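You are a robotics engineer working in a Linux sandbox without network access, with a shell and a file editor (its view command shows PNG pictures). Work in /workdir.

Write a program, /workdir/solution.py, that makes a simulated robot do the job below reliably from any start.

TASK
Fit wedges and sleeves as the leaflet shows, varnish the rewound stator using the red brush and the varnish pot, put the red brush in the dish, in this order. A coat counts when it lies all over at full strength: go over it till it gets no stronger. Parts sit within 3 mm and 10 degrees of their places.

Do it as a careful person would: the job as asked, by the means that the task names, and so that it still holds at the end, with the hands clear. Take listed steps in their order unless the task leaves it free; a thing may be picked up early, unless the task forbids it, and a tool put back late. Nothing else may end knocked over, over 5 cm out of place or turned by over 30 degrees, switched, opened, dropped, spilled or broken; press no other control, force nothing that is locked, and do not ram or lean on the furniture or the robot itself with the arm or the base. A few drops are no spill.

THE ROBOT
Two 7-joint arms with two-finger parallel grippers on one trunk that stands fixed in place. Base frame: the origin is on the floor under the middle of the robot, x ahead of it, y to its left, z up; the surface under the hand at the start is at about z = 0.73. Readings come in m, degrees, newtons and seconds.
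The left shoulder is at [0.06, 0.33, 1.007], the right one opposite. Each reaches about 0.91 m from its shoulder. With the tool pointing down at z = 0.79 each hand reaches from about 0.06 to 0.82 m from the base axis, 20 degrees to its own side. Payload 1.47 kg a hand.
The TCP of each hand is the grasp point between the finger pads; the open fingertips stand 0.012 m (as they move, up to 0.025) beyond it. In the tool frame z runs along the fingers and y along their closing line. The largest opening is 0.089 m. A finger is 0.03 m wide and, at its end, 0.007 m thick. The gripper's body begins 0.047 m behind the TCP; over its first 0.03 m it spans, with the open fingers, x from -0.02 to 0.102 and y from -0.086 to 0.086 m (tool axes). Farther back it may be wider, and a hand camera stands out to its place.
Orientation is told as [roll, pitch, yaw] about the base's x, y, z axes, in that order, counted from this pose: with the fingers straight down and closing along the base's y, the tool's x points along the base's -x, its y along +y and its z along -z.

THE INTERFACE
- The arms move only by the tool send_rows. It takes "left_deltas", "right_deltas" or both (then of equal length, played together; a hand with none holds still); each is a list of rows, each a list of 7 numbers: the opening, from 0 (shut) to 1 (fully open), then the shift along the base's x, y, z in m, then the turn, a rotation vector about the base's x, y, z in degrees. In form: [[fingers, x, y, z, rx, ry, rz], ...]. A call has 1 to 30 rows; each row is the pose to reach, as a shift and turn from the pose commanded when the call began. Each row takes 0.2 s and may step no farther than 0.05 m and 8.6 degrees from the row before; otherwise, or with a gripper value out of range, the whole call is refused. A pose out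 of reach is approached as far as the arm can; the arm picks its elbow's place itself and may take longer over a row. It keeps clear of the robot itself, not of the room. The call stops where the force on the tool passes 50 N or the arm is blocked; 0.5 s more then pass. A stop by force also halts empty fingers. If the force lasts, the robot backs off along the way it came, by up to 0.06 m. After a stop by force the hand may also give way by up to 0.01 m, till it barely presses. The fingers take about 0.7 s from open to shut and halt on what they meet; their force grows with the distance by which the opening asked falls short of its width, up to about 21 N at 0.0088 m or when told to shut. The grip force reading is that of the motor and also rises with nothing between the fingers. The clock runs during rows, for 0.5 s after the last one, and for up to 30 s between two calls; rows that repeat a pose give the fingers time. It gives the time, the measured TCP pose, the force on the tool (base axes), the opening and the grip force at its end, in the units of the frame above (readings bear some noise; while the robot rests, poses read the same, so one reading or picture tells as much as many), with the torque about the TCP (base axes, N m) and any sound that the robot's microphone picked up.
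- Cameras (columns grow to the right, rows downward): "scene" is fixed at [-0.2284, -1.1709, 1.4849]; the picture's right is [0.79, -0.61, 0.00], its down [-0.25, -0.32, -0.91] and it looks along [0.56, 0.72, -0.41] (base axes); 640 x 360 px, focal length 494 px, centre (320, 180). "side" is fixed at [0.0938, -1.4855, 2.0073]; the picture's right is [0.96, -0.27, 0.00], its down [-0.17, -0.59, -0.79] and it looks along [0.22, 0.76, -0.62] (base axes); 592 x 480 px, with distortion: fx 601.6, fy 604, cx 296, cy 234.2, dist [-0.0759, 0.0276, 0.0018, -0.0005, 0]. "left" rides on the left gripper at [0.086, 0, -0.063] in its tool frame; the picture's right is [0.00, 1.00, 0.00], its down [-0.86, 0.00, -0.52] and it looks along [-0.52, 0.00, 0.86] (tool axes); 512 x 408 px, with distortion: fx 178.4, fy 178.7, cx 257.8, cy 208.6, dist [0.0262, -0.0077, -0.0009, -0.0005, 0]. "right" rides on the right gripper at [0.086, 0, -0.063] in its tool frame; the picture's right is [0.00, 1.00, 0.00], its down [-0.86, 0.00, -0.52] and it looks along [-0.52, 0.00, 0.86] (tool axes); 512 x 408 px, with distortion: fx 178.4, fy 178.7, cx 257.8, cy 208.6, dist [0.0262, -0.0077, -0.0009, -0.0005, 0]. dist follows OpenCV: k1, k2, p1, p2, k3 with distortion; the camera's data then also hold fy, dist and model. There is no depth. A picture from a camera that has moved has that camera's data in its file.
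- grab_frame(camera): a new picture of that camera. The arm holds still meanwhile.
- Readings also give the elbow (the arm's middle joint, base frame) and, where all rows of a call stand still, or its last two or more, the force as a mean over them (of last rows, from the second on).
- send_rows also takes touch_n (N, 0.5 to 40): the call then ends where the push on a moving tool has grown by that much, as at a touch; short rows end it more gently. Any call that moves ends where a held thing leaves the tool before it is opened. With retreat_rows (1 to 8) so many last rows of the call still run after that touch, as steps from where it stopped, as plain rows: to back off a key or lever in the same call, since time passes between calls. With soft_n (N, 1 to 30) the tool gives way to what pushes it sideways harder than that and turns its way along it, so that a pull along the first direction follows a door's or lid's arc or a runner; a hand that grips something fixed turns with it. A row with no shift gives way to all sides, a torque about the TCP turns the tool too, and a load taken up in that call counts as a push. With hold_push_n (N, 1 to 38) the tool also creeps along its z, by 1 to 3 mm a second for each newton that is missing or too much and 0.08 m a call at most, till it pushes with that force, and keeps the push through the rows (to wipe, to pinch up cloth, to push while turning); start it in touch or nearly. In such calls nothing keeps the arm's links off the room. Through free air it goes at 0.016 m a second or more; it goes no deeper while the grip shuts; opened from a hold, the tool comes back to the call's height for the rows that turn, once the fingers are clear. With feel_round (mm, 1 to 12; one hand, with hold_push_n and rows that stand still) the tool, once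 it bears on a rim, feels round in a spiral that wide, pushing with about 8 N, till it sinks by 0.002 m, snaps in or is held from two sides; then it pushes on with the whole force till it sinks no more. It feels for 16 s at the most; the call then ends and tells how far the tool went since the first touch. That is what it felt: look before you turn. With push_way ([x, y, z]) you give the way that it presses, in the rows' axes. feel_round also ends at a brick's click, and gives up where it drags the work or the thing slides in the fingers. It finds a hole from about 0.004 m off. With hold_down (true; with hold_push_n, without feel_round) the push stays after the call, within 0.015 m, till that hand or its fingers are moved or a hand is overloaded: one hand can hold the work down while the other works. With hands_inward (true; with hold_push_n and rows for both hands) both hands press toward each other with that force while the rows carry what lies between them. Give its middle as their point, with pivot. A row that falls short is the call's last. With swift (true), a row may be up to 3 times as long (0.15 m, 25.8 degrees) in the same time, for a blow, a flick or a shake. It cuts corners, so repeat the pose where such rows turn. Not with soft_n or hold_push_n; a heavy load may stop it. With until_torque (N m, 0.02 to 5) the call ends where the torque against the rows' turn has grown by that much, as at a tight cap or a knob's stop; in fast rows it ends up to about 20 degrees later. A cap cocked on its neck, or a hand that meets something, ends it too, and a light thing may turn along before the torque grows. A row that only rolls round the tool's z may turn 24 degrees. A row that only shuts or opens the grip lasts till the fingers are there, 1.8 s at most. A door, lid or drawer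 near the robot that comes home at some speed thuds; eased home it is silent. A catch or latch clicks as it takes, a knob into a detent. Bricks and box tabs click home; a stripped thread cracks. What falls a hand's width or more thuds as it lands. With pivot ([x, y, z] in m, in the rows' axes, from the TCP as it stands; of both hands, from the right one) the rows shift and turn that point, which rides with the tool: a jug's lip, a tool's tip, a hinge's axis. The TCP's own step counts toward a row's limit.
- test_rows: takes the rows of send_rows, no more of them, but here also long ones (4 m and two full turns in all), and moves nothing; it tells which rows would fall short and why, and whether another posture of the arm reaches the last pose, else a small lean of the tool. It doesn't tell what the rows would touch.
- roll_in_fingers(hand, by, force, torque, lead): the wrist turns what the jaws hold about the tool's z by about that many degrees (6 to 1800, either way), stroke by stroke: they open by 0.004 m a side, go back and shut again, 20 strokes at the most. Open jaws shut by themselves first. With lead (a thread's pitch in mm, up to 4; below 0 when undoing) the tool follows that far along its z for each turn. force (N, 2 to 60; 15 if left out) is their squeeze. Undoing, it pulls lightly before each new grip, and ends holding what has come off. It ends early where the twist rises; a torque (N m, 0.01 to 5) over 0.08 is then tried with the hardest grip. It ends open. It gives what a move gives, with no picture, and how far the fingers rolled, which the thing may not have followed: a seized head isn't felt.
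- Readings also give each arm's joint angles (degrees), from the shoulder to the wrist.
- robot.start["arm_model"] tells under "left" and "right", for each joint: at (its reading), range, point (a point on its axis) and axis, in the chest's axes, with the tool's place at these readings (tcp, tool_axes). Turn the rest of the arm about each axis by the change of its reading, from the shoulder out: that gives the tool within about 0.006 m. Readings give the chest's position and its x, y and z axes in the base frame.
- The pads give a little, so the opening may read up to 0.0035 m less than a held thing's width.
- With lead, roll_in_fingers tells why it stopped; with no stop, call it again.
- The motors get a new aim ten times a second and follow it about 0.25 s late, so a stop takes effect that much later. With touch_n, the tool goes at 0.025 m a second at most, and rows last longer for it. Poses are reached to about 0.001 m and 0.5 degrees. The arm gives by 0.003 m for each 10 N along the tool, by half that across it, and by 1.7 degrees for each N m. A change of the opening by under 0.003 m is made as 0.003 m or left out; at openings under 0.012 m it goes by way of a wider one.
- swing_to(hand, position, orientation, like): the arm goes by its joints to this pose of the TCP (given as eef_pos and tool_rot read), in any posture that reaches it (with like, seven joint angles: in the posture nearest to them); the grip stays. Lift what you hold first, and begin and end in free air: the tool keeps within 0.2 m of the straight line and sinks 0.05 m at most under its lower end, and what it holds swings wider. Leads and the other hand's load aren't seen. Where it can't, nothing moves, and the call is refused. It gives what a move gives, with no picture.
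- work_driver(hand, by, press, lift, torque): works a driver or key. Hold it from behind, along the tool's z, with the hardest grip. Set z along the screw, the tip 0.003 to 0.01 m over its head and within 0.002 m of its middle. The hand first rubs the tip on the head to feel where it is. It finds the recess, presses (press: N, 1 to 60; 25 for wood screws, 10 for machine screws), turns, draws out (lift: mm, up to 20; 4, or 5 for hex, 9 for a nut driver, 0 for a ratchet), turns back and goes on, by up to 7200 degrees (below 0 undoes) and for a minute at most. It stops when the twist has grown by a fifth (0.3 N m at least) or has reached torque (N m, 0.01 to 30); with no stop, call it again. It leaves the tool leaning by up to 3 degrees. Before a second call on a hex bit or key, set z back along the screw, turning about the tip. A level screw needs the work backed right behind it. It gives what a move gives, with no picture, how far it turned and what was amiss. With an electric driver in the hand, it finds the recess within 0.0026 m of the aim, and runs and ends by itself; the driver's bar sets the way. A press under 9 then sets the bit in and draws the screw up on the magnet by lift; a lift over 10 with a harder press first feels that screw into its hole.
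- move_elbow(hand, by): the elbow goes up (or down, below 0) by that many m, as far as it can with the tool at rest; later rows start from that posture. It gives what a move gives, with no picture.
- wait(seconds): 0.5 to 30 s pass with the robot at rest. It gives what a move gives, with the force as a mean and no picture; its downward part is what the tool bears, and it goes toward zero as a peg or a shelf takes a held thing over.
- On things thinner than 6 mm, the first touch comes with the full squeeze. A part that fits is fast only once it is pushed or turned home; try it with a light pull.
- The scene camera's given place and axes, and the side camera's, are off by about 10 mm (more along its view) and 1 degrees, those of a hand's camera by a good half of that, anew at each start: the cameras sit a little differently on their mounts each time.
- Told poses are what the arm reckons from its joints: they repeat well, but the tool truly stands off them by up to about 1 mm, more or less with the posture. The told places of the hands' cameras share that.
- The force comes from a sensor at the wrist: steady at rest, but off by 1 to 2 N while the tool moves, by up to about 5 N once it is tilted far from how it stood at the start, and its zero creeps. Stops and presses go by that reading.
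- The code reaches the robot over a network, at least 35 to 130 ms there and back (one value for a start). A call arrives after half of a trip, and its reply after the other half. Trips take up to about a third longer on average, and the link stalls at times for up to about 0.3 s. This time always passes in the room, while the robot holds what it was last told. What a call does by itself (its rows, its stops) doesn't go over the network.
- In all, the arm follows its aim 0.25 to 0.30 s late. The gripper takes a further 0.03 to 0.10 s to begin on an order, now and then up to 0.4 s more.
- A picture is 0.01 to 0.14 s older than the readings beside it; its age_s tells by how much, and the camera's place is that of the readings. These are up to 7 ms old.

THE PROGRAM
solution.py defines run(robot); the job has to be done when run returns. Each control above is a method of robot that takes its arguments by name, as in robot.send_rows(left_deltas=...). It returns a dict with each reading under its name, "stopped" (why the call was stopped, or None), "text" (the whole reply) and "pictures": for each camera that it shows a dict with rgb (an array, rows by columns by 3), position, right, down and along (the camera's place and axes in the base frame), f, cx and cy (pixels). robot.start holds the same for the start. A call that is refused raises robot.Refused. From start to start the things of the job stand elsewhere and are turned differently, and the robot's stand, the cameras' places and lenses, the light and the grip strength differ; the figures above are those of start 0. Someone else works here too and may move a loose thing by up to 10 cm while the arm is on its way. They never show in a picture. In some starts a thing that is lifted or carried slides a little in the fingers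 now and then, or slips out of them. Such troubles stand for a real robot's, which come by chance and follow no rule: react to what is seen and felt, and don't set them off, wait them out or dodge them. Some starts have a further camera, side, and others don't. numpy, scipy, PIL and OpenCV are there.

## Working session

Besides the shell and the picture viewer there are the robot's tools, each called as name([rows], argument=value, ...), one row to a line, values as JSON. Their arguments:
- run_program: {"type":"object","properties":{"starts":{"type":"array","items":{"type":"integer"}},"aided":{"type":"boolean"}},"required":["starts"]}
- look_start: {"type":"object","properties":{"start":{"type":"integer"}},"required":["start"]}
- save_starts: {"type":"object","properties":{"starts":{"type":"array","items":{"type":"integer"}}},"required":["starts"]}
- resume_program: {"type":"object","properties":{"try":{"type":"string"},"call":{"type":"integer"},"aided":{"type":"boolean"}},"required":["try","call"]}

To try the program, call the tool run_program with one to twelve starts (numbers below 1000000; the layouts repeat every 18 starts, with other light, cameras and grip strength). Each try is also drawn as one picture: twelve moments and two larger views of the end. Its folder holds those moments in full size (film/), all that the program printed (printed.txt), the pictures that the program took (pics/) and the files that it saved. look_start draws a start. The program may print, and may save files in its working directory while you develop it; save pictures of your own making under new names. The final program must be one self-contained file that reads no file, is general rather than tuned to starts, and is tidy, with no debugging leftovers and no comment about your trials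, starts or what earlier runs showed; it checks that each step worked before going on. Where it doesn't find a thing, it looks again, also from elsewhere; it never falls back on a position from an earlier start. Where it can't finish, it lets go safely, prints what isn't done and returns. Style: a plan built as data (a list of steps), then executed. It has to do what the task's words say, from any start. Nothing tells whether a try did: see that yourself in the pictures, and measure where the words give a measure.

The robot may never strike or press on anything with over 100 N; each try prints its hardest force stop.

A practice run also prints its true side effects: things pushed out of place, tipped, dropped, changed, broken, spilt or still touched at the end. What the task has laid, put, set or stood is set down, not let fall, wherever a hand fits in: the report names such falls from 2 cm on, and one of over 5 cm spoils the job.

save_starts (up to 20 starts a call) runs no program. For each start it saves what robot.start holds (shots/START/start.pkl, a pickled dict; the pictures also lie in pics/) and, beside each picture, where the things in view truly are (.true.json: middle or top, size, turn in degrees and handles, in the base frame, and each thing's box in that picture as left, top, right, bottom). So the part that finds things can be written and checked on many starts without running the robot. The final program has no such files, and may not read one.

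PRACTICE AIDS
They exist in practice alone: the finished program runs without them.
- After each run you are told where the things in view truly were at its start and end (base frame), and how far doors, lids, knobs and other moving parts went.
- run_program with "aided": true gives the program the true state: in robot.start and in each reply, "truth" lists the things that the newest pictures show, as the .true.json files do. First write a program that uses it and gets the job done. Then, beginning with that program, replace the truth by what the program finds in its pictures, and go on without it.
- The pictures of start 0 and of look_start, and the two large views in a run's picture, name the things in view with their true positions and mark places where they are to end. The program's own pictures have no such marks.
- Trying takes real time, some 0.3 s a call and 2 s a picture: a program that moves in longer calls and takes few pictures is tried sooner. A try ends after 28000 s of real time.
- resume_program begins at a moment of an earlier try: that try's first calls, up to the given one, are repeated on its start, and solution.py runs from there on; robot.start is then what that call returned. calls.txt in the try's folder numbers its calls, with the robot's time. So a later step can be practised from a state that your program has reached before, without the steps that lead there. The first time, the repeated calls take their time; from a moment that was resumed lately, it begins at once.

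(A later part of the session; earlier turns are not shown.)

```bash
cd /workdir; cat src/b_stator.py src/c_rods.py
```

```text
# ----------------------------------------------------------------- the things
TABLE = 0.7305
WORK_AREA = (np.array([0.24, -0.60]), np.array([1.0, 0.56]))

# The stator. Angles count from the first slot of the leaflet; the odd slots come wedged.
CORE_TOP, COIL_TOP = 0.8195, 0.8455
BORE, CHANNEL, COPPER_END, SLOT_WIDTH = 0.047, (0.050, 0.0537), 0.058, 0.0067
SLOT_COUNT, SLOT_RADIUS, WEDGE_PROUD = 18, 0.0519, 0.0075
COIL_BAND, HOUSING = (0.059, 0.083), 0.093
LEAD_RADIUS, COLLAR_TOP, LEAD_TOP = 0.112, 0.835, 0.891
LEADS = ((42.0, "yellow"), (74.0, "blue"), (106.0, "yellow"), (138.0, "blue"))

# Mixes of red, green and blue that are about 0 on grey, wood and card, and about 1 on that colour.
TINTS = {"red": (1.0, -2.0, 1.0), "copper": (2.0, -3.0, 1.0), "yellow": (-1.5, 2.5, -1.0), "blue": (-1.2, 0.2, 1.0)}


def tint(view, name):
    """Map of how strongly each pixel has that colour."""
    return view.rgb @ np.float32(TINTS[name]) / (view.rgb.mean(-1) + 0.15)


def level_grid(low, high, z, step):
    x, y = np.meshgrid(np.arange(low[0], high[0] + step / 2, step), np.arange(low[1], high[1] + step / 2, step),
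                       indexing="ij")
    return np.stack([x, y, np.full_like(x, z)], -1)


def square_round(centre, half, step):
    return level_grid(centre - half, centre + half, centre[2], step)


def peak(scores):
    """Index (with fractions) and value of the best score."""
    index = np.array(np.unravel_index(scores.argmax(), scores.shape))
    best, fine = scores[tuple(index)], index.astype(float)
    for axis, step in enumerate(np.eye(scores.ndim, dtype=int)):
        if 0 < index[axis] < scores.shape[axis] - 1:
            before, after = scores[tuple(index - step)], scores[tuple(index + step)]
            fine[axis] += (after - before) / (2 * (2 * best - before - after) + 1e-9)
    return fine, best


def slide(values, weights):
    """The weighted sum of the map round each of its points."""
    padded = np.pad(np.float32(values), len(weights) // 2, mode="edge")
    return cv2.matchTemplate(padded, np.float32(weights), cv2.TM_CCORR)


def table_colour_in(views):
    """The commonest colour on the work area."""
    grid = level_grid((0.42, -0.55), (0.80, 0.50), TABLE, 0.005)
    colours = np.concatenate([view.sample(view.rgb, grid)[view.sample(view.clear, grid) > 0.99] for view in views])
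    colours = colours[(colours.min(1) > 40) & (colours.max(1) < 250)]
    chroma = np.log(colours[:, [0, 2]] / colours[:, 1:2])
    counts = np.histogram2d(*chroma.T, 80, [[-0.4, 0.4], [-0.5, 0.3]])[0]
    commonest = (peak(cv2.GaussianBlur(counts, (0, 0), 1.5))[0] + 0.5) * 0.01 + [-0.4, -0.5]
    return np.median(colours[np.linalg.norm(chroma - commonest, axis=1) < 0.03], 0)


def plan_map(views, feature, grid, masks):
    """Mean of a feature over the views that show each grid point within their mask."""
    weights = np.array([view.sample(mask, grid) for view, mask in zip(views, masks)])
    values = np.array([view.sample(feature(view).astype(np.float32), grid) for view in views])
    return (values * weights).sum(0) / (weights.sum(0) + 1e-3)


# ------------------------------------------------------------ seeing the stator
class Stator(namedtuple("Stator", "centre yaw")):
    """`centre`: where the axis meets the top of the core."""

    def point(self, angle, radius, z=CORE_TOP):
        rise = np.multiply.outer(np.asarray(z) - CORE_TOP, UP)
        return self.centre + np.asarray(radius)[..., None] * toward(self.yaw + np.asarray(angle)) + rise

    def slot(self, number):
        return self.point(number * 360.0 / SLOT_COUNT, SLOT_RADIUS)

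    def coils(self):
        """Points on the top of the coils and the housing."""
        round_it = np.arange(0.0, 360.0, 3.0)[:, None]
        radii, heights = np.array([0.060, 0.065, 0.072, 0.083, HOUSING]), np.array([COIL_TOP] * 4 + [0.83])
        return self.point(round_it, radii, heights).reshape(-1, 3)

    def leads(self, but=None):
        """Points on the leads."""
        angles = np.array([angle for angle, _ in LEADS if angle != but])[:, None]
        return self.point(angles, LEAD_RADIUS, np.linspace(0.80, LEAD_TOP, 16)).reshape(-1, 3)


def spot_coils(views):
    """Rough centre of the ring of copper coils, or None."""
    step = 0.003
    grid = level_grid(*WORK_AREA, COIL_TOP - 0.006, step)
    copper = plan_map(views, lambda view: np.clip(tint(view, "copper") - 0.3, 0, 0.5) * 2, grid,
                      [view.clear for view in views])
    radius = np.linalg.norm(square_round(np.zeros(3), 36 * step, step), axis=-1)
    band, beside = (radius > COIL_BAND[0]) & (radius < COIL_BAND[1]), (radius < 0.04) | (abs(radius - 0.1) < 0.008)
    index, score = peak(slide(copper, band / band.sum() - beside / beside.sum()))
    return np.append(WORK_AREA[0] + index * step, CORE_TOP) if score > 0.35 else None


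def spot_slots(view, near):
    """The stator as one close view shows it, with its turn known up to a slot's pitch; and the score."""
    step, size, search = 0.0006, 100, 30
    grid = square_round(near, (size + search) * step, step)
    steel = np.clip(view.rgb[..., 2] / (view.rgb[..., 0] + 0.05), 0.3, 1.0)
    steel, seen = view.sample(steel, grid), view.sample(view.clear, grid)
    offsets = square_round(np.zeros(3), size * step, step)
    ring = abs(np.linalg.norm(offsets, axis=-1) - 0.054) < 0.004
    waves = np.radians(SLOT_COUNT * azimuth_of(offsets))
    plain, cosine, sine = (cv2.matchTemplate((steel - 0.65) * seen, np.float32(ring * pattern / ring.sum()), cv2.TM_CCORR)
                           for pattern in (1.0, -np.cos(waves), -np.sin(waves)))
    index, score = peak(np.hypot(cosine, sine) + 0.3 * plain)
    i, j = np.round(index).astype(int)
    yaw = np.degrees(np.arctan2(sine[i, j], cosine[i, j])) / SLOT_COUNT
    return Stator(near + np.append(index - search, 0) * step, yaw), score


def turn_by_leads(views, stators):
    """The stators turned by whole slots till the coloured leads are where they belong, or None if that isn't clear."""
    pitch = 360.0 / SLOT_COUNT
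    first = stators[0].yaw
    stators = [stator._replace(yaw=first + (stator.yaw - first + pitch / 2) % pitch - pitch / 2) for stator in stators]
    turns, heights = np.arange(SLOT_COUNT) * pitch, np.linspace(COLLAR_TOP - 0.012, COLLAR_TOP - 0.002, 4)
    scores = np.zeros(SLOT_COUNT)
    for view, stator in zip(views, stators):
        for angle, colour in LEADS:
            points = stator.point(angle + turns[:, None], LEAD_RADIUS, heights[None, :])
            colours = cv2.dilate(np.clip(tint(view, colour), 0, 0.7) * view.clear, np.ones((3, 3)))
            scores += view.sample(colours, points).mean(1)
    second, best = np.sort(scores)[-2:]
    if best < 1.3 * second:
        return None
    return [stator._replace(yaw=stator.yaw + turns[scores.argmax()]) for stator in stators]


def slot_patterns(view, stator, number, wedged, step, size):
    """Orthonormal patterns of which the picture of a slot is made, whatever the light on its faces."""
    radial = toward(stator.yaw + number * 360.0 / SLOT_COUNT)
    along, across = np.mgrid[-size:size + 1, -size:size + 1] * step
    radius = along + SLOT_RADIUS + 0.001

    def box(low, high, width, shift=(0.0, 0.0)):
        inside = np.minimum(np.minimum(radius - shift[0] - low, high - radius + shift[0]), width / 2 - abs(across - shift[1]))
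        return np.clip(inside / step + 0.5, 0, 1)

    sight = stator.slot(number) - view.position
    faces = [np.clip((BORE - np.hypot(radius, across)) / step + 0.5, 0, 1),
             np.maximum(box(*CHANNEL, SLOT_WIDTH), box(BORE, CHANNEL[1], 0.002)), box(CHANNEL[1], COPPER_END, SLOT_WIDTH)]
    if wedged:
        slant = np.array([sight @ radial, sight @ np.cross(UP, radial)]) / -sight[2]
        wedge = [box(SLOT_RADIUS - 0.0015, SLOT_RADIUS + 0.0015, 0.006, slant * h) for h in np.linspace(0, WEDGE_PROUD, 8)]
        faces = [face * (1 - np.max(wedge, 0)) for face in faces] + [wedge[-1], np.max(wedge, 0) - wedge[-1]]
    blur = 0.7 * np.linalg.norm(sight) / view.matrix[0, 0] / step
    patterns = [np.ones_like(along), along, across] + [cv2.GaussianBlur(face, (0, 0), blur) for face in faces]
    return np.float32(np.linalg.qr(np.reshape(patterns, (len(patterns), -1)).T)[0])


def slot_pixel(view, stator, number, wedged, search):
    """Where the picture shows a slot that is expected within `search` of its place, or None."""
    step, size = 0.0004, 17
    margin = int(search / step)
    radial = toward(stator.yaw + number * 360.0 / SLOT_COUNT)
    frame = np.array([radial, np.cross(UP, radial)]) * step
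    offsets = np.moveaxis(np.mgrid[-size - margin:size + margin + 1, -size - margin:size + margin + 1], 0, -1)
    grid = stator.slot(number) + 0.001 * radial + offsets @ frame
    if view.sample(view.clear, grid[margin:-margin, margin:-margin]).min() < 0.5:
        return None
    windows = sliding_window_view(view.sample(view.rgb, grid), (2 * size + 1,) * 2, (0, 1))
    windows = windows.reshape(*windows.shape[:3], -1)
    parts = ((windows @ slot_patterns(view, stator, number, wedged, step, size)) ** 2).sum(2)
    index, explained = peak(parts[..., 3:].sum(-1) / ((windows ** 2).sum((2, 3)) - parts[..., :3].sum(-1) + 1e-6))
    if explained < 0.7 or abs(index - margin).max() > margin - 1:
        return None
    return view.project(stator.slot(number) + (index - margin) @ frame)


def slot_sightings(view, stator, wedged, search=0.0025):
    """Numbers of the slots that a view shows, and their pixels."""
    pixels = {number: slot_pixel(view, stator, number, number in wedged, search) for number in range(SLOT_COUNT)}
    numbers = [number for number, pixel in pixels.items() if pixel is not None]
    return np.array(numbers), np.reshape([pixels[number] for number in numbers], (-1, 2))


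def calibrate(views, near, wedged):
    """The camera's true mount and the stator's place, from close views with the hand turned differently; or None."""
    spotted = [(view, *spot_slots(view, near)) for view in views]
    spotted = [(view, stator) for view, stator, score in spotted if score > 0.05]
    if len(spotted) < 3:
        return None
    views, guesses = zip(*spotted)
    guesses = turn_by_leads(views, guesses)
    if guesses is None:
        return None
    # Unknowns: the mount, the stator's centre and turn, and how far each view stands off its told place.
    expected = np.concatenate([np.zeros(6), near, [guesses[0].yaw], np.zeros(3 * len(views))])
    spread = np.array([0.005, 0.005, 0.009] + [0.008] * 3 + [0.05, 0.05, 0.001, 5.0] + [0.0004] * 3 * len(views))

    def misfit(change):
        values = expected + change * spread
        errors = [change]
        for view, (numbers, pixels), shift in zip(views, sightings, values[10:].reshape(-1, 3)):
            view.remount(values[:6])
            errors.append((view.project(Stator(values[6:9] + shift, values[9]).slot(numbers)) - pixels).ravel() / 0.3)
        return np.concatenate(errors)

    change = np.zeros(len(expected))
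    for search in (0.006, 0.002):
        sightings = [slot_sightings(view, stator, wedged, search) for view, stator in zip(views, guesses)]
        change = least_squares(misfit, change, loss="soft_l1", f_scale=1.5).x
        errors, values = misfit(change)[len(change):], expected + change * spread
        guesses = [Stator(values[6:9] + shift, values[9]) for shift in values[10:].reshape(-1, 3)]
    DBG.update(n=[len(s[0]) for s in sightings], e=errors*.3, sight=sightings, views=views, sh=values[10:])
    if len(errors) < 60 or np.median(abs(errors)) > 1.5 or abs(change).max() > 6:
        return None
    return values[:6], Stator(values[6:9], values[9])


def refit(view, stator, wedged):
    """The stator shifted to where a close view shows it, or None if it isn't near its place."""
    numbers, pixels = slot_sightings(view, stator, wedged, 0.004)
    if len(numbers) < 4:
        return None

    def misfit(change):
        moved = Stator(stator.centre + np.append(change[:2], 0) / 1000, stator.yaw + change[2])
        return np.append((view.project(moved.slot(numbers)) - pixels).ravel(), change[2])

    fit = least_squares(misfit, np.zeros(3), loss="soft_l1", f_scale=0.3)
    DBG['refit'] = (len(numbers), fit.x.round(2), round(float(np.median(abs(fit.fun))), 2))
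    if np.median(abs(fit.fun)) > 0.7 or abs(fit.x[2]) > 1.5:
        return None
    return Stator(stator.centre + np.append(fit.x[:2], 0) / 1000, stator.yaw + fit.x[2])
DBG = {}


# ------------------------------------------------- seeing wedges and sleeves
# `stands`: the heights between which the part shows in its rack; `widths`: across its faces.
Kind = namedtuple("Kind", "name colour length widths stands")
WEDGE = Kind("wedge", "red", 0.064, (0.006, 0.003), (0.760, 0.800))
SLEEVES = {colour: Kind(colour + " sleeve", colour, 0.042, (0.008, 0.008), (0.742, 0.782)) for colour in ("yellow", "blue")}
Rod = namedtuple("Rod", "top down score")     # the upper end, the unit vector to the lower end, how clearly it shows


def past_stator(view, stator):
    """1 where neither gripper nor stator is in the picture."""
    clear = view.clear.copy()
    round_it = np.arange(0.0, 360.0, 15.0)
    bodies = [stator.point(round_it[:, None], HOUSING + 0.003, np.array([TABLE, COIL_TOP - 0.01]))]
    for angle, _ in LEADS:
        bodies.append(stator.point(angle + np.array([-4.0, 4.0])[:, None, None],
                                   np.array([HOUSING, LEAD_RADIUS + 0.008])[:, None], np.array([0.79, COLLAR_TOP + 0.003])))
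        bodies.append(stator.point(angle + np.array([-3.0, 3.0])[:, None, None],
                                   LEAD_RADIUS + np.array([-0.006, 0.006])[:, None], np.array([COLLAR_TOP, LEAD_TOP])))
    for body in bodies:
        pixels = np.round(view.project(body.reshape(-1, 3))).astype(np.int32)
        cv2.fillConvexPoly(clear, cv2.convexHull(pixels), 0)
    return clear


def streaks(view, colour):
    """Map of the narrow things of that colour."""
    return cv2.morphologyEx(np.clip(tint(view, colour), 0, None), cv2.MORPH_TOPHAT, np.ones((17, 17)))


def find_rods(views, kind, stator, area, slopes=((0, 0), (0.09, 0), (-0.09, 0), (0, 0.09), (0, -0.09))):
    """The parts of this kind that stand in the area (two corners), the clearest first."""
    step = 0.0015
    maps = [(view, streaks(view, kind.colour), past_stator(view, stator)) for view in views]
    grid = level_grid(*area, 0.0, step)
    heights = np.linspace(kind.stands[0] + 0.008, kind.stands[1] - 0.004, 4)
    layers = [np.dstack([cv2.GaussianBlur(np.minimum(strength, 0.6), (0, 0), 1.0), clear]) for _, strength, clear in maps]
    scores = np.zeros(grid.shape[:2], np.float32)
    for slope in slopes:
        votes, voters = np.zeros((2, *grid.shape[:2]), np.float32)
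        for view, layer in zip(views, layers):
            samples = [view.sample(layer, grid + np.append((z - heights.mean()) * np.array(slope), z)) for z in heights]
            value, seen = np.moveaxis(np.min(samples, 0), -1, 0)
            votes += np.log(value + 0.02) * (seen > 0.99)
            voters += seen > 0.99
        scores = np.maximum(scores, np.exp(votes / np.maximum(voters, 1)) * (voters >= 2))
    scores = cv2.GaussianBlur(scores, (0, 0), 0.7)
    summits = np.argwhere((scores == cv2.dilate(scores, np.ones((19, 19)))) & (scores > 0.13))
    rods = [Rod(*fit_rod(maps, kind, grid[i, j]), scores[i, j]) for i, j in summits]
    return sorted(rods, key=lambda rod: -rod.score)


def fit_rod(maps, kind, near):
    """Upper end and direction of the line near that place that runs best along the middle of the streaks."""
    heights = np.linspace(kind.stands[0] + 0.008, kind.stands[1] - 0.005, 6)
    rises = heights - heights.mean()
    offsets = np.linspace(-1, 1, 25) * (kind.widths[0] / 2 + 0.005)
    middle, slope = near[:2], np.zeros(2)
    for _ in range(3):
        line = np.column_stack([middle + rises[:, None] * slope, heights])
        equations, errors = [np.diag([0.4, 0.4, 0.002, 0.002])], [np.append(0.4 * (near[:2] - middle), -0.002 * slope)]
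        for view, strength, clear in maps:
            sight = unit(line.mean(0) - view.position)
            aside = np.cross(sight, np.append(slope, 1.0))
            trust = np.clip(np.linalg.norm(aside) * 2.5, 0, 1)
            aside = unit(aside)
            cuts = line[:, None] + offsets[:, None] * aside
            profiles = view.sample(strength, cuts)
            weights = np.clip(profiles - 0.3 * profiles.max(1, keepdims=True), 0, None)
            usable = trust * (profiles.max(1) > 0.15) * (view.sample(clear, cuts).min(1) > 0.99)
            equations.append(np.column_stack([np.tile(aside[:2], (6, 1)), np.outer(rises, aside[:2])]) * usable[:, None])
            errors.append(weights @ offsets / (weights.sum(1) + 1e-6) * usable)
        change = np.linalg.lstsq(np.vstack(equations), np.concatenate(errors), rcond=None)[0]
        middle, slope = middle + change[:2], slope + change[2:]
    top = np.append(middle + (kind.stands[1] - heights.mean()) * slope, kind.stands[1])
    return top, -unit(np.append(slope, 1.0))


def spot_rack(views, kinds, stator):
    """Rough middle of the parts of these kinds, or None."""
    rods = [rod for kind in kinds for rod in find_rods(views, kind, stator, WORK_AREA, slopes=[(0, 0)])]
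    if not rods:
        return None
    tops = np.array([rod.top for rod in rods])
    close = level_distance(tops[:, None], tops) < 0.115
    group = tops[close[(close @ np.array([rod.score - 0.12 for rod in rods])).argmax()]]
    return (group.mean(0) + np.median(group, 0)) / 2


def rod_is_there(view, kind, rod):
    """Whether the picture shows the part where it is expected."""
    down = np.linspace(0.004, 0.03, 8)[:, None, None] * rod.down
    aside = np.linspace(-0.002, 0.002, 3)[:, None] * unit(np.cross(rod.top - view.position, rod.down))
    return np.median(view.sample(streaks(view, kind.colour), rod.top + down + aside).max(1)) > 0.2


class Hold(namedtuple("Hold", "kind tip gap lean")):
    """How a part sits in the hand.

    `tip`: the middle of its free end (tool frame); `gap`: its width between the pads;
    `lean`: that of the hand when the part hangs straight down.
    """

    @property
    def down(self):
        return plumb(self.lean)


def tip_offset(views, hold):
    """How far the free end of the held part lies ahead of its expected place, or None if it isn't seen.

    The views have different things behind the part. Sideways, the pads keep it in place.
    """
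    step, ahead = 0.0003, plumb(hold.lean - 90.0)
    forward, across = np.arange(-0.016, 0.02, step), np.arange(-10, 11) * step
    strip = hold.tip + forward[:, None, None] * ahead + across[:, None] * CLOSING
    colours = np.array([view.sample(view.rgb, view.to_base(strip)) for view in views])
    amount = colours @ np.float32(TINTS[hold.kind.colour])
    purity = cv2.blur((amount / (colours.mean(-1) + 0.15)).min(0), (5, 3))
    excess = np.clip(purity.max(1), 0, 0.3) - 0.15
    first = (excess > 0).argmax()
    end = first + np.cumsum(excess[first:]).argmax()
    if end - first < 8 or not 14 < end < len(forward) - 14:
        return None
    section = purity[end - 14:end - 4].mean(0)
    profile = amount[:, :, section > 0.7 * section.max()].mean(2)
    profile = profile[profile[:, end + 4:end + 14].max(1).argmin()]
    fall = np.clip(-np.diff(profile[end - 12:end + 10]), 0, None) ** 2
    edge = forward[end - 12] + step * (0.5 + np.arange(len(fall)) @ fall / (fall.sum() + 1e-9))
    return (edge - (sum(hold.kind.widths) - hold.gap) / 2) * ahead


def is_fitted(view, kind, stator, number):
    """Whether a picture from above shows a part of this kind in its seat."""
    colours = tint(view, kind.colour)
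    if kind is WEDGE:
        angles = (number + np.array([-1, 0, 1]))[:, None] * 360.0 / SLOT_COUNT + np.linspace(-2, 2, 5)
        before, own, after = view.sample(colours, stator.point(angles, SLOT_RADIUS)).mean(1)
        DBG['fitted'] = round(float(2 * own / (before + after)), 2)
        return own > 0.66 * (before + after) / 2
    middle = stator.point(number, LEAD_RADIUS, np.linspace(COLLAR_TOP + 0.012, COLLAR_TOP + 0.038, 8))
    aside = np.linspace(-0.002, 0.002, 3)[:, None] * unit(np.cross(middle[0] - view.position, UP))
    DBG['fitted'] = round(float(np.median(view.sample(colours, middle[:, None] + aside).max(1))), 2)
    return np.median(view.sample(colours, middle[:, None] + aside).max(1)) > 0.3
```

```bash
cd /workdir; cat src/d_things.py src/e_work.py
```

```text
# ------------------------------------------- seeing the brush, pot and dish
FEATURES = {"red": lambda view: np.clip(2.0 * tint(view, "red"), 0, 1),
            "straw": lambda view: np.clip(3.0 * (1 - view.rgb[..., 2] / (view.rgb[..., 1] + 0.02)), 0, 1),
            "white": lambda view: np.clip(1.6 * (view.rgb.min(-1) - 0.85), 0, 1),
            "dark": lambda view: np.clip(1.6 * (0.9 - view.rgb[..., 2]), 0, 1)}

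# A patch of a thing as seen from above: a rounded box between `ends` that stands out from a margin round it.
Patch = namedtuple("Patch", "feature weight ends half_width rounding margin")
# `height`: where the patches lie; `period`: the turn after which the thing looks the same; `least`: the score it needs.
Shape = namedtuple("Shape", "name height period least patches")
Place = namedtuple("Place", "centre yaw")

BRUSH_HALF, HANDLE_END, BRUSH_THICK = 0.078, 0.021, 0.013    # from its middle; its yaw points to the bristles
POT_RIM, POT_RADIUS, DIP_DEPTH = 0.792, 0.045, 0.755
DISH_FLOOR, DISH_RIM, DISH_HALF = 0.734, 0.748, (0.095, 0.038)
BRUSH = Shape("brush", 0.741, 360, 0.55, (Patch("red", 0.7, (-BRUSH_HALF, HANDLE_END), 0.0085, 0.006, 0.012),
                                          Patch("white", 0.15, (0.022, 0.046), 0.013, 0.0, 0.008),
                                          Patch("straw", 0.15, (0.046, BRUSH_HALF), 0.013, 0.0, 0.008)))
POT = Shape("pot", POT_RIM, 0, 0.68, tuple(Patch(feature, 0.5, (-POT_RADIUS, POT_RADIUS), POT_RADIUS, POT_RADIUS, 0.015)
                                           for feature in ("dark", "straw")))
DISH = Shape("dish", 0.744, 180, 0.64, (Patch("white", 1.0, (-0.099, 0.099), 0.042, 0.01, 0.02),))


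def likeness(values, patch, yaw, step):
    """How well the patch, so turned, matches the map at each place (a correlation, at most 1)."""
    size = int((np.hypot(np.abs(patch.ends).max(), patch.half_width) + patch.margin) / step) + 1
    offsets = np.moveaxis(np.mgrid[-size:size + 1, -size:size + 1], 0, -1) * step
    along, across = offsets @ toward(yaw)[:2] - np.mean(patch.ends), offsets @ toward(yaw + 90.0)[:2]
    beyond = np.array([abs(along) - np.ptp(patch.ends) / 2, abs(across) - patch.half_width]) + patch.rounding
    outside = np.linalg.norm(np.maximum(beyond, 0), axis=0) + np.minimum(beyond.max(0), 0) - patch.rounding
    inside, weights = np.clip(0.5 - outside / step, 0, 1), np.clip(0.5 - (outside - patch.margin) / step, 0, 1)
    weights /= weights.sum()
    pattern = inside - (inside * weights).sum()
    variance = slide(values ** 2, weights) - slide(values, weights) ** 2
    return slide(values, pattern * weights) / np.sqrt((pattern ** 2 * weights).sum() * (variance + 0.012))


def match(views, shape, stator, low, high, step, yaws):
    """The best place of the shape in this area, at one of these yaws or between them; and its score."""
    grid = level_grid(low, high, shape.height, step)
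    masks = [past_stator(view, stator) for view in views]
    maps = [plan_map(views, FEATURES[patch.feature], grid, masks) for patch in shape.patches]
    scores = np.array([sum(patch.weight * likeness(values, patch, yaw, step) for patch, values in zip(shape.patches, maps))
                       for yaw in yaws])
    index, score = peak(scores)
    centre = np.append(low + index[1:] * step, shape.height)
    return Place(centre, np.interp(index[0], range(len(yaws)), yaws)), score


def spot(views, shape, stator):
    """Rough place of a thing anywhere on the work area, or None."""
    place, score = match(views, shape, stator, *WORK_AREA, 0.004, np.arange(0.0, shape.period + 1, 10.0))
    DBG['spot'] = round(float(score), 2)
    return place if score > shape.least else None


def measure(view, shape, stator, near):
    """Exact place of a thing that a close view shows about as expected, or None."""
    yaws = near.yaw + np.arange(-15.0, 15.1, 2.5) if shape.period else [0.0]
    place, score = match([view], shape, stator, near.centre[:2] - 0.135, near.centre[:2] + 0.135, 0.0015, yaws)
    DBG['measure'] = round(float(score), 2)
    in_range = level_distance(place.centre, near.centre) < 0.025 and (not shape.period or abs(place.yaw - near.yaw) < 14)
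    return place if score > 0.75 * shape.least and in_range else None


def expected_ends(hold):
    """The angles from the tool's z under which the camera should see the two ends of the held brush's red handle."""
    ends = hold.tip + np.outer([-2 * BRUSH_HALF, HANDLE_END - BRUSH_HALF], hold.down) - CAMERA_IN_TOOL
    ends += np.outer([0.003, 0.006], plumb(hold.lean + 90.0))
    return np.degrees(np.arctan2(-ends[:, 0], ends[:, 2]))


def seen_ends(view):
    """The angles under which the picture shows those ends, or None."""
    angles, window = np.linspace(15.0, 76.0, 611), 20
    position, axes = view.hand
    points = (view.position - position) @ axes * [1, 0, 1] + 0.13 * plumb(angles)[:, None]
    red = view.sample(tint(view, "red"), view.to_base(points + np.linspace(-0.002, 0.002, 5)[:, None] * CLOSING)).mean(1)
    rise = np.convolve(np.clip(red, 0, 0.7), np.linspace(0, 1, window + 1)[1:].tolist() + np.linspace(-1, 0, window + 1)[:-1].tolist(), "same") * 2 / window
    (first, up), (last, down) = peak(rise), peak(-rise)
    DBG['ends'] = np.round([up, down], 2)
    return np.interp([first[0], last[0]], range(len(angles)), angles) if min(up, down) > 0.25 and first < last else None


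def share_seen(view, feature, points):
    """The mean of a feature over those of these points that the gripper doesn't hide."""
    clear = view.sample(view.clear, points)
    return (view.sample(np.float32(FEATURES[feature](view)), points) * clear).sum() / (clear.sum() + 1e-3)


def coat_strength(view, stator):
    """How amber each field of the coils' top is (24 round by 2 across); glare is left out."""
    angles = (np.arange(24)[:, None] * 15.0 + np.linspace(2, 13, 12))[:, None, :, None]
    radii = (np.array([0.0635, 0.075])[:, None] + np.linspace(-0.004, 0.004, 9))[None, :, None, :]
    points = stator.point(angles, radii, COIL_TOP)
    colours = view.sample(view.rgb, points).reshape(24, 2, -1, 3)
    core = view.sample(view.rgb, stator.point(np.arange(360.0), np.array([[0.048], [0.052], [0.056]]))).mean((0, 1))
    amber = (colours[..., 1] - colours[..., 2] * core[1] / core[2]) / core[1]
    dull = colours[..., 1] <= np.median(colours[..., 1], 2)[..., None]
    return (amber * dull).sum(2) / dull.sum(2)


# ------------------------------------------------------------ the two workers
CARRY_HEIGHT = LEAD_TOP + 0.025     # of the lower end of a carried thing
GUARD = 10.0                        # newtons that end a move where nothing should be met
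PARK = {"left": Pose(np.array([0.36, 0.40, 1.10]), 0.0, 0.0), "right": Pose(np.array([0.36, -0.40, 1.10]), 0.0, 0.0)}
SURVEY = {"left": [((0.42, 0.08, 1.15), -130, 0), ((0.55, 0.04, 1.15), -70, 25), ((0.55, 0.30, 1.10), 0, 20),
                   ((0.50, -0.10, 1.15), -30, 25)],
          "right": [((0.42, -0.25, 1.15), 130, 0), ((0.55, -0.22, 1.15), 70, 25), ((0.60, -0.36, 1.15), 0, 25),
                    ((0.48, -0.02, 1.15), 30, 20)]}    # place of the camera, twist and lean


class Bench:
    """What is known of the stator. `lost`: it has to be looked for before it is worked on."""

    def __init__(self):
        self.stator, self.lost = None, True
        self.wedged = set(range(1, SLOT_COUNT, 2))

    def miss(self, why):
        self.lost = True
        return Trouble(why)


class Worker:
    """One arm with its camera."""

    def __init__(self, arm, bench):
        self.arm, self.bench = arm, bench
        self.views, self.hold = [], None

    @property
    def stator(self):
        return self.bench.stator

    def park(self):
        """Lifts the hand straight out of the work, and takes it aside."""
        arm = self.arm
        arm.rest()
        if self.hold and abs(arm.gap - self.hold.gap) > 0.4 * self.hold.gap:
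            self.hold = None
        if arm.position[2] < 0.95:
            arm.move(arm.within_reach(arm.pose.shifted(0.04 * UP)), arm.within_reach(arm.pose.shifted(0.08 * UP)), row_shift=0.01)
        if level_distance(arm.position, PARK[arm.side].position) > 0.01:
            self.turn_to(PARK[arm.side])
        if not self.hold:
            arm.set_fingers(0.0)

    def turn_to(self, pose):
        """Goes to a pose high over the things; the hand turns while it points down, so that the wrist stays bent."""
        arm, now = self.arm, self.arm.pose
        risen = now._replace(position=at_height(now.position, max(now.position[2], pose.position[2] - 0.02)))
        heading = now.heading + arm.outward(pose.position) - arm.outward(now.position)
        arm.travel(risen, Pose(pose.position, heading, 0.0), pose._replace(lean=0.0), pose)

    def look_from(self, pose):
        self.arm.travel(pose)
        return self.arm.look()

    def survey(self):
        """Looks over the table from one place after another, and gives the views so far from the second on."""
        arm, self.views = self.arm, []
        for camera, twist, lean in SURVEY[arm.side]:
            heading = arm.outward(np.array(camera)) + twist
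            self.views.append(self.look_from(Pose.putting(CAMERA_IN_TOOL, np.array(camera), heading, lean)))
            if len(self.views) == 2 and np.all(arm.table_colour == 1):
                arm.table_colour = table_colour_in(self.views)
                for view in self.views:
                    view.rgb /= arm.table_colour
            if len(self.views) > 1:
                yield self.views

    def calibrate(self, near):
        """Finds the camera's mount, and returns the stator's place; None if the views don't tell."""
        arm = self.arm
        lift = 0.06 if self.hold else 0.0
        close = [self.look_from(arm.pose_to_see(near, height + lift, twist, lean))
                 for height, twist, lean in ((1.01, -100, 5), (1.04, -50, 25), (1.01, 0, 5), (1.04, 50, 25), (1.01, 100, 5))]
        result = calibrate(close, near, self.bench.wedged)
        if result is None:
            LOG('CALIBRATION FAILED')
            return None
        arm.mount, stator = result
        self.views += close
        for view in self.views:
            view.remount(arm.mount)
        LOG('stator', arm.side, stator.centre.round(4), round(stator.yaw, 1), (arm.mount * 1000).round(1), DBG['n'], np.median(abs(DBG['e'])).round(2))
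        return stator
```

```bash
cd /workdir; cat src/f_fit.py
```

```text
# ------------------------------------------------------ fitting the small parts
OVERLAP, EXIT_POINT = 0.013, np.array([0.005, 0.0, FINGERTIP])    # how much of a part the fingers take, and where
LEANS = (0, 10, 20, 30)
# Where the tip is aimed, beside the seat (mm, ahead and along the closing line), try after try.
PROBES = (((0, 0),), ((0, 0), (0, 1.4), (0, -1.4), (2, 0), (-2, 0)),
          ((0, 0), (2, 1.4), (-2, 1.4), (-2, -1.4), (2, -1.4), (0, 2.6), (0, -2.6)))

# Where a part goes: `mouth` is where its lower end enters, `number` the slot or the lead's angle.
Seat = namedtuple("Seat", "kind number mouth")
# One way to take a part: the pose for it, and how the part then sits in the hand.
Pick = namedtuple("Pick", "score rod pose hold")


def hold_for(kind, lean, gap):
    """The hold with which the part hangs straight down from a hand that leans so."""
    return Hold(kind, EXIT_POINT + (kind.length - OVERLAP) * plumb(lean), gap, lean)


def pick_pose(rod, hold, heading):
    """The pose that takes a standing part with this hold. The pads right it sideways, about its foot."""
    ahead = toward(heading)
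    down = unit((rod.down @ ahead) * ahead - UP)
    foot = rod.top + 0.8 * hold.kind.length * rod.down
    tilt = np.degrees(np.arcsin(down @ ahead))
    return Pose.putting(hold.tip, foot + 0.2 * hold.kind.length * down, heading, hold.lean + tilt)


class Fitter(Worker):
    """Fits wedges and sleeves, and keeps an eye on the stator."""

    def __init__(self, arm, bench):
        super().__init__(arm, bench)
        self.rods, self.pick, self.released = {}, None, None

    def find_stator(self):
        if not self.bench.lost:
            return
        for views in self.survey():
            near = spot_coils(views)
            stator = None if near is None else self.calibrate(near)
            if stator:
                self.bench.stator, self.bench.lost = stator, False
                return
        raise Trouble("the stator is not to be seen")

    def look_over_stator(self, lean, aside=0.0):
        """A view of the stator from straight above; its place is brought up to date by it."""
        arm, centre = self.arm, self.stator.centre
        view = self.look_from(arm.pose_to_see(centre + aside * toward(arm.outward(centre) + 90), 1.07, 0.0, lean, lean))
        stator = refit(view, self.stator, self.bench.wedged)
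        LOG('refit', DBG.get('refit'))
        if stator is None:
            raise self.bench.miss("the stator is not where it was")
        self.bench.stator = stator
        return view

    def find_parts(self, kind):
        """Finds the parts that stand in the rack of this kind."""
        arm, kinds = self.arm, [kind] if kind is WEDGE else list(SLEEVES.values())
        middle = spot_rack(self.views, kinds, self.stator) if self.views else None
        if middle is None:
            middle = next(filter(lambda place: place is not None, (spot_rack(views, kinds, self.stator) for views in self.survey())), None)
        if middle is None:
            raise Trouble(f"no {kind.name} is to be seen")
        views = [self.look_from(arm.pose_to_see(middle, 1.03, twist, lean, slant))
                 for twist, lean, slant in ((65, 12, 0), (0, 15, 26), (-65, 12, 0))]
        self.views += views
        for each in kinds:
            self.rods[each] = find_rods(views, each, self.stator, (middle[:2] - 0.11, middle[:2] + 0.11))
            LOG('rods', each.name, [round(float(r.score), 2) for r in self.rods[each]])
        if not self.rods[kind]:
            raise self.miss(f"no {kind.name} is to be seen")

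    def miss(self, why):
        """Forgets where the parts were."""
        self.rods, self.views = {}, []
        return Trouble(why)

    def seat(self, kind, number):
        stator = self.stator
        return Seat(kind, number, stator.slot(number) if kind is WEDGE else stator.point(number, LEAD_RADIUS, LEAD_TOP))

    def ways_to_pick(self, kind, rod):
        """The best way to take this part for each hold. The wedges' rack stands square to the base."""
        others = [other.top + depth * other.down for rods in self.rods.values() for other in rods if other is not rod
                  for depth in (0.0, 0.006, 0.012, 0.018)]
        obstacles = np.vstack([self.stator.coils(), self.stator.leads(), *others])
        ways = {}
        for heading in (0, 90, -90) if kind is WEDGE else (0, 30, -30, 60, -60):
            for lean in LEANS:
                hold = hold_for(kind, lean, kind.widths[heading != 0])
                pose = pick_pose(rod, hold, heading)
                score = min(self.arm.slack(pose), self.arm.slack(pose.shifted(0.075 * UP)),
                            (clearance(pose, hold.gap + 0.016, obstacles) - 0.003) / 0.009)
                ways.setdefault((hold.gap, lean), []).append(Pick(score, rod, pose, hold))
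        return [max(picks, key=lambda pick: pick.score) for picks in ways.values()]

    def way_to_seat(self, seat, hold):
        """How easy the best heading at the seat is with this hold, and that heading."""
        if seat.kind is WEDGE:
            radial = azimuth_of(seat.mouth - self.stator.centre) + 90.0 * WEDGE.widths.index(hold.gap)
            headings = [radial, radial + 180.0]
        else:
            headings = self.arm.outward(seat.mouth) + np.array([0.0, 30.0, -30.0])
        return max((min(self.arm.slack(Pose.putting(hold.tip, seat.mouth + rise * UP, heading, hold.lean))
                        for rise in (0.015, -0.04)), heading) for heading in headings)

    def choose(self, seats):
        """The pick for the first of these seats that leaves good ones for the others."""
        kind = seats[0].kind
        ways = [self.ways_to_pick(kind, rod) for rod in self.rods[kind]]
        scores = np.array([[pick.score for pick in picks] for picks in ways])
        holds = [pick.hold for pick in ways[0]]
        ease = np.array([[self.way_to_seat(seat, hold)[0] for hold in holds] for seat in seats[:len(ways)]])
        liking = np.array([-0.01 * abs(hold.lean - 12) - 0.1 * (hold.gap < 0.005) for hold in holds])
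        table = np.minimum(np.minimum(ease[:, None], scores), 0.8) + liking
        best = linear_sum_assignment(np.exp(-3 * table.max(2)))[1][0]
        LOG('---', kind.name, seats[0].number, 'score', round(table[0, best].max(), 2))
        return ways[best][table[0, best].argmax()]

    def carry_pose(self, pose, hold):
        """The pose over this one in which the part passes over everything."""
        return self.arm.within_reach(pose.shifted(max(0.0, CARRY_HEIGHT - pose.to_base(hold.tip)[2]) * UP))

    def take(self, pick):
        arm, hold, pose = self.arm, pick.hold, pick.pose
        before = pose.shifted(-0.03 * pose.axes @ hold.down)
        arm.travel(self.carry_pose(pose, hold))
        arm.opening = hold.gap + 0.016
        arm.move(before)
        there = rod_is_there(arm.look(), hold.kind, pick.rod); MARK('pre')
        if not there:
            raise self.miss(f"the {hold.kind.name} is not where it was")
        arm.move(pose, row_shift=0.005, touch_n=GUARD)
        arm.settle(pose)
        arm.set_fingers(0.0)
        LOG('gap', arm.gap)
        if abs(arm.gap - hold.gap) > 0.0013:
            arm.set_fingers(hold.gap + 0.016)
            raise self.miss(f"the {hold.kind.name} is not in the fingers")
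        self.rods[hold.kind] = [rod for rod in self.rods[hold.kind] if rod is not pick.rod]
        self.pick, self.hold = pick, hold._replace(tip=(pose.to_base(hold.tip) - arm.position) @ arm.axes * [1, 0, 1])
        arm.move(before, row_shift=0.006)
        arm.move(before.shifted(0.04 * UP), self.carry_pose(pose, hold))

    def sight(self):
        """Measures the stator and the free end of the held part."""
        views = []
        for aside in (0.012, -0.012):
            views.append(self.look_over_stator(0.0, aside)); MARK('sight')
        offset = tip_offset(views, self.hold)
        LOG('tip', self.hold.kind.name, self.hold.gap, self.hold.lean, None if offset is None else (offset * 1000).round(1), TRUE(self.arm, self.hold))
        SAVE(dict(hold=tuple(self.hold[1:]), kind=self.hold.kind.name, offset=offset))
        if offset is not None:
            trust = np.clip(np.linalg.norm(offset) / 0.004, 0.5, 1.0)
            self.hold = self.hold._replace(tip=self.hold.tip + trust * offset)

    def is_guided(self, free):
        """Whether the held part meets a wall both ways along the closing line. `free`: the force in free air."""
        arm, pushes = self.arm, []
        across = arm.axes @ CLOSING
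        for shift in (0.003, -0.006, 0.003):
            arm.shift([shift * across] * 3)
            pushes.append((free - arm.force) @ across)
        LOG('wiggle', np.round(pushes, 1))
        return pushes[0] > 0.5 and pushes[1] < -0.5

    def insert(self, kind, number, probes):
        """Lets the held part into its seat, if one of these probes finds it."""
        arm = self.arm
        self.sight()
        seat, hold = self.seat(kind, number), self.hold
        heading = self.way_to_seat(seat, hold)[1]
        aim = Pose.putting(hold.tip, seat.mouth, heading, hold.lean)
        depth, obstacles = 0.05, np.vstack([self.stator.coils(), self.stator.leads(but=number)])
        while clearance(aim.shifted(-depth * UP), hold.gap + 0.01, obstacles) < 0.003:
            depth -= 0.001
        above = arm.within_reach(aim.shifted(max(0.015, COIL_TOP + 0.012 - seat.mouth[2]) * UP))
        arm.travel(self.carry_pose(above, hold))
        arm.move(above)
        arm.move(aim.shifted(0.015 * UP), row_shift=0.005, touch_n=GUARD)
        for ahead, aside in probes:
            hover = aim.shifted(0.007 * UP + (ahead * toward(heading) - aside * toward(heading + 90.0)) / 1000)
            arm.move(hover, row_shift=0.004, touch_n=GUARD)
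            arm.settle(hover, hold.tip)
            free = arm.rest()
            SAVE(dict(hover=(arm.position, arm.axes), mouth=seat.mouth, tip=hold.tip, number=number))
            LOG('err', ((arm.to_base(hold.tip) - hover.to_base(hold.tip)) * 1000).round(1), round(wrap(heading - arm.outward(seat.mouth))), TRUE(arm, hold))
            touched = arm.feel_along(-0.015 * UP, 6.0) or arm.feel_along((0.008 - depth) * UP, 6.0)
            reached = (seat.mouth - arm.to_base(hold.tip))[2]
            if touched:
                LOG('touch', round(reached * 1000, 1), arm.force - free)
            if reached > 0.007 and self.is_guided(free):
                arm.set_fingers(hold.gap + 0.01)
                self.hold, self.released = None, (kind, number)
                break
            arm.move(arm.pose.shifted((reached + 0.006) * UP), row_shift=0.012)
        arm.move(aim.shifted(0.015 * UP), row_shift=0.012)
        arm.move(above, self.carry_pose(above, hold))

    def fit(self, kind, numbers):
        """Fits a part to the first of these seats."""
        number = numbers[0]
        self.find_stator()
        if self.released != (kind, number):
            if not self.hold:
                if not self.rods.get(kind):
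                    self.find_parts(kind)
                self.take(self.choose([self.seat(kind, each) for each in numbers]))
            for probes in PROBES:
                if self.hold:
                    self.insert(kind, number, probes)
            if self.hold:
                raise self.bench.miss(f"the {kind.name} does not go in")
        for aside in (0.0, 0.02):
            view = self.look_over_stator(12.0, aside); MARK('after')
            fitted = is_fitted(view, kind, self.stator, number)
            LOG('fitted', DBG['fitted'])
            if fitted:
                self.bench.wedged |= {number} if kind is WEDGE else set()
                return
        self.released = None
        raise self.miss(f"the {kind.name} is not in its seat")

    def see_coat(self):
        """How strong the coat is on each field of the coils."""
        view = self.look_over_stator(12.0); MARK('coat')
        self.arm.travel(PARK[self.arm.side])
        return coat_strength(view, self.stator)

    def let_go(self):
        """Puts a part that is still held back into its rack."""
        arm, hold, pose = self.arm, self.hold, self.pick.pose
        before = pose.shifted(-0.03 * pose.axes @ hold.down)
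        arm.travel(self.carry_pose(pose, hold))
        arm.move(before)
        arm.feel_along(pose.position - before.position, 6.0)
        arm.set_fingers(hold.gap + 0.01)
        self.hold = None
```

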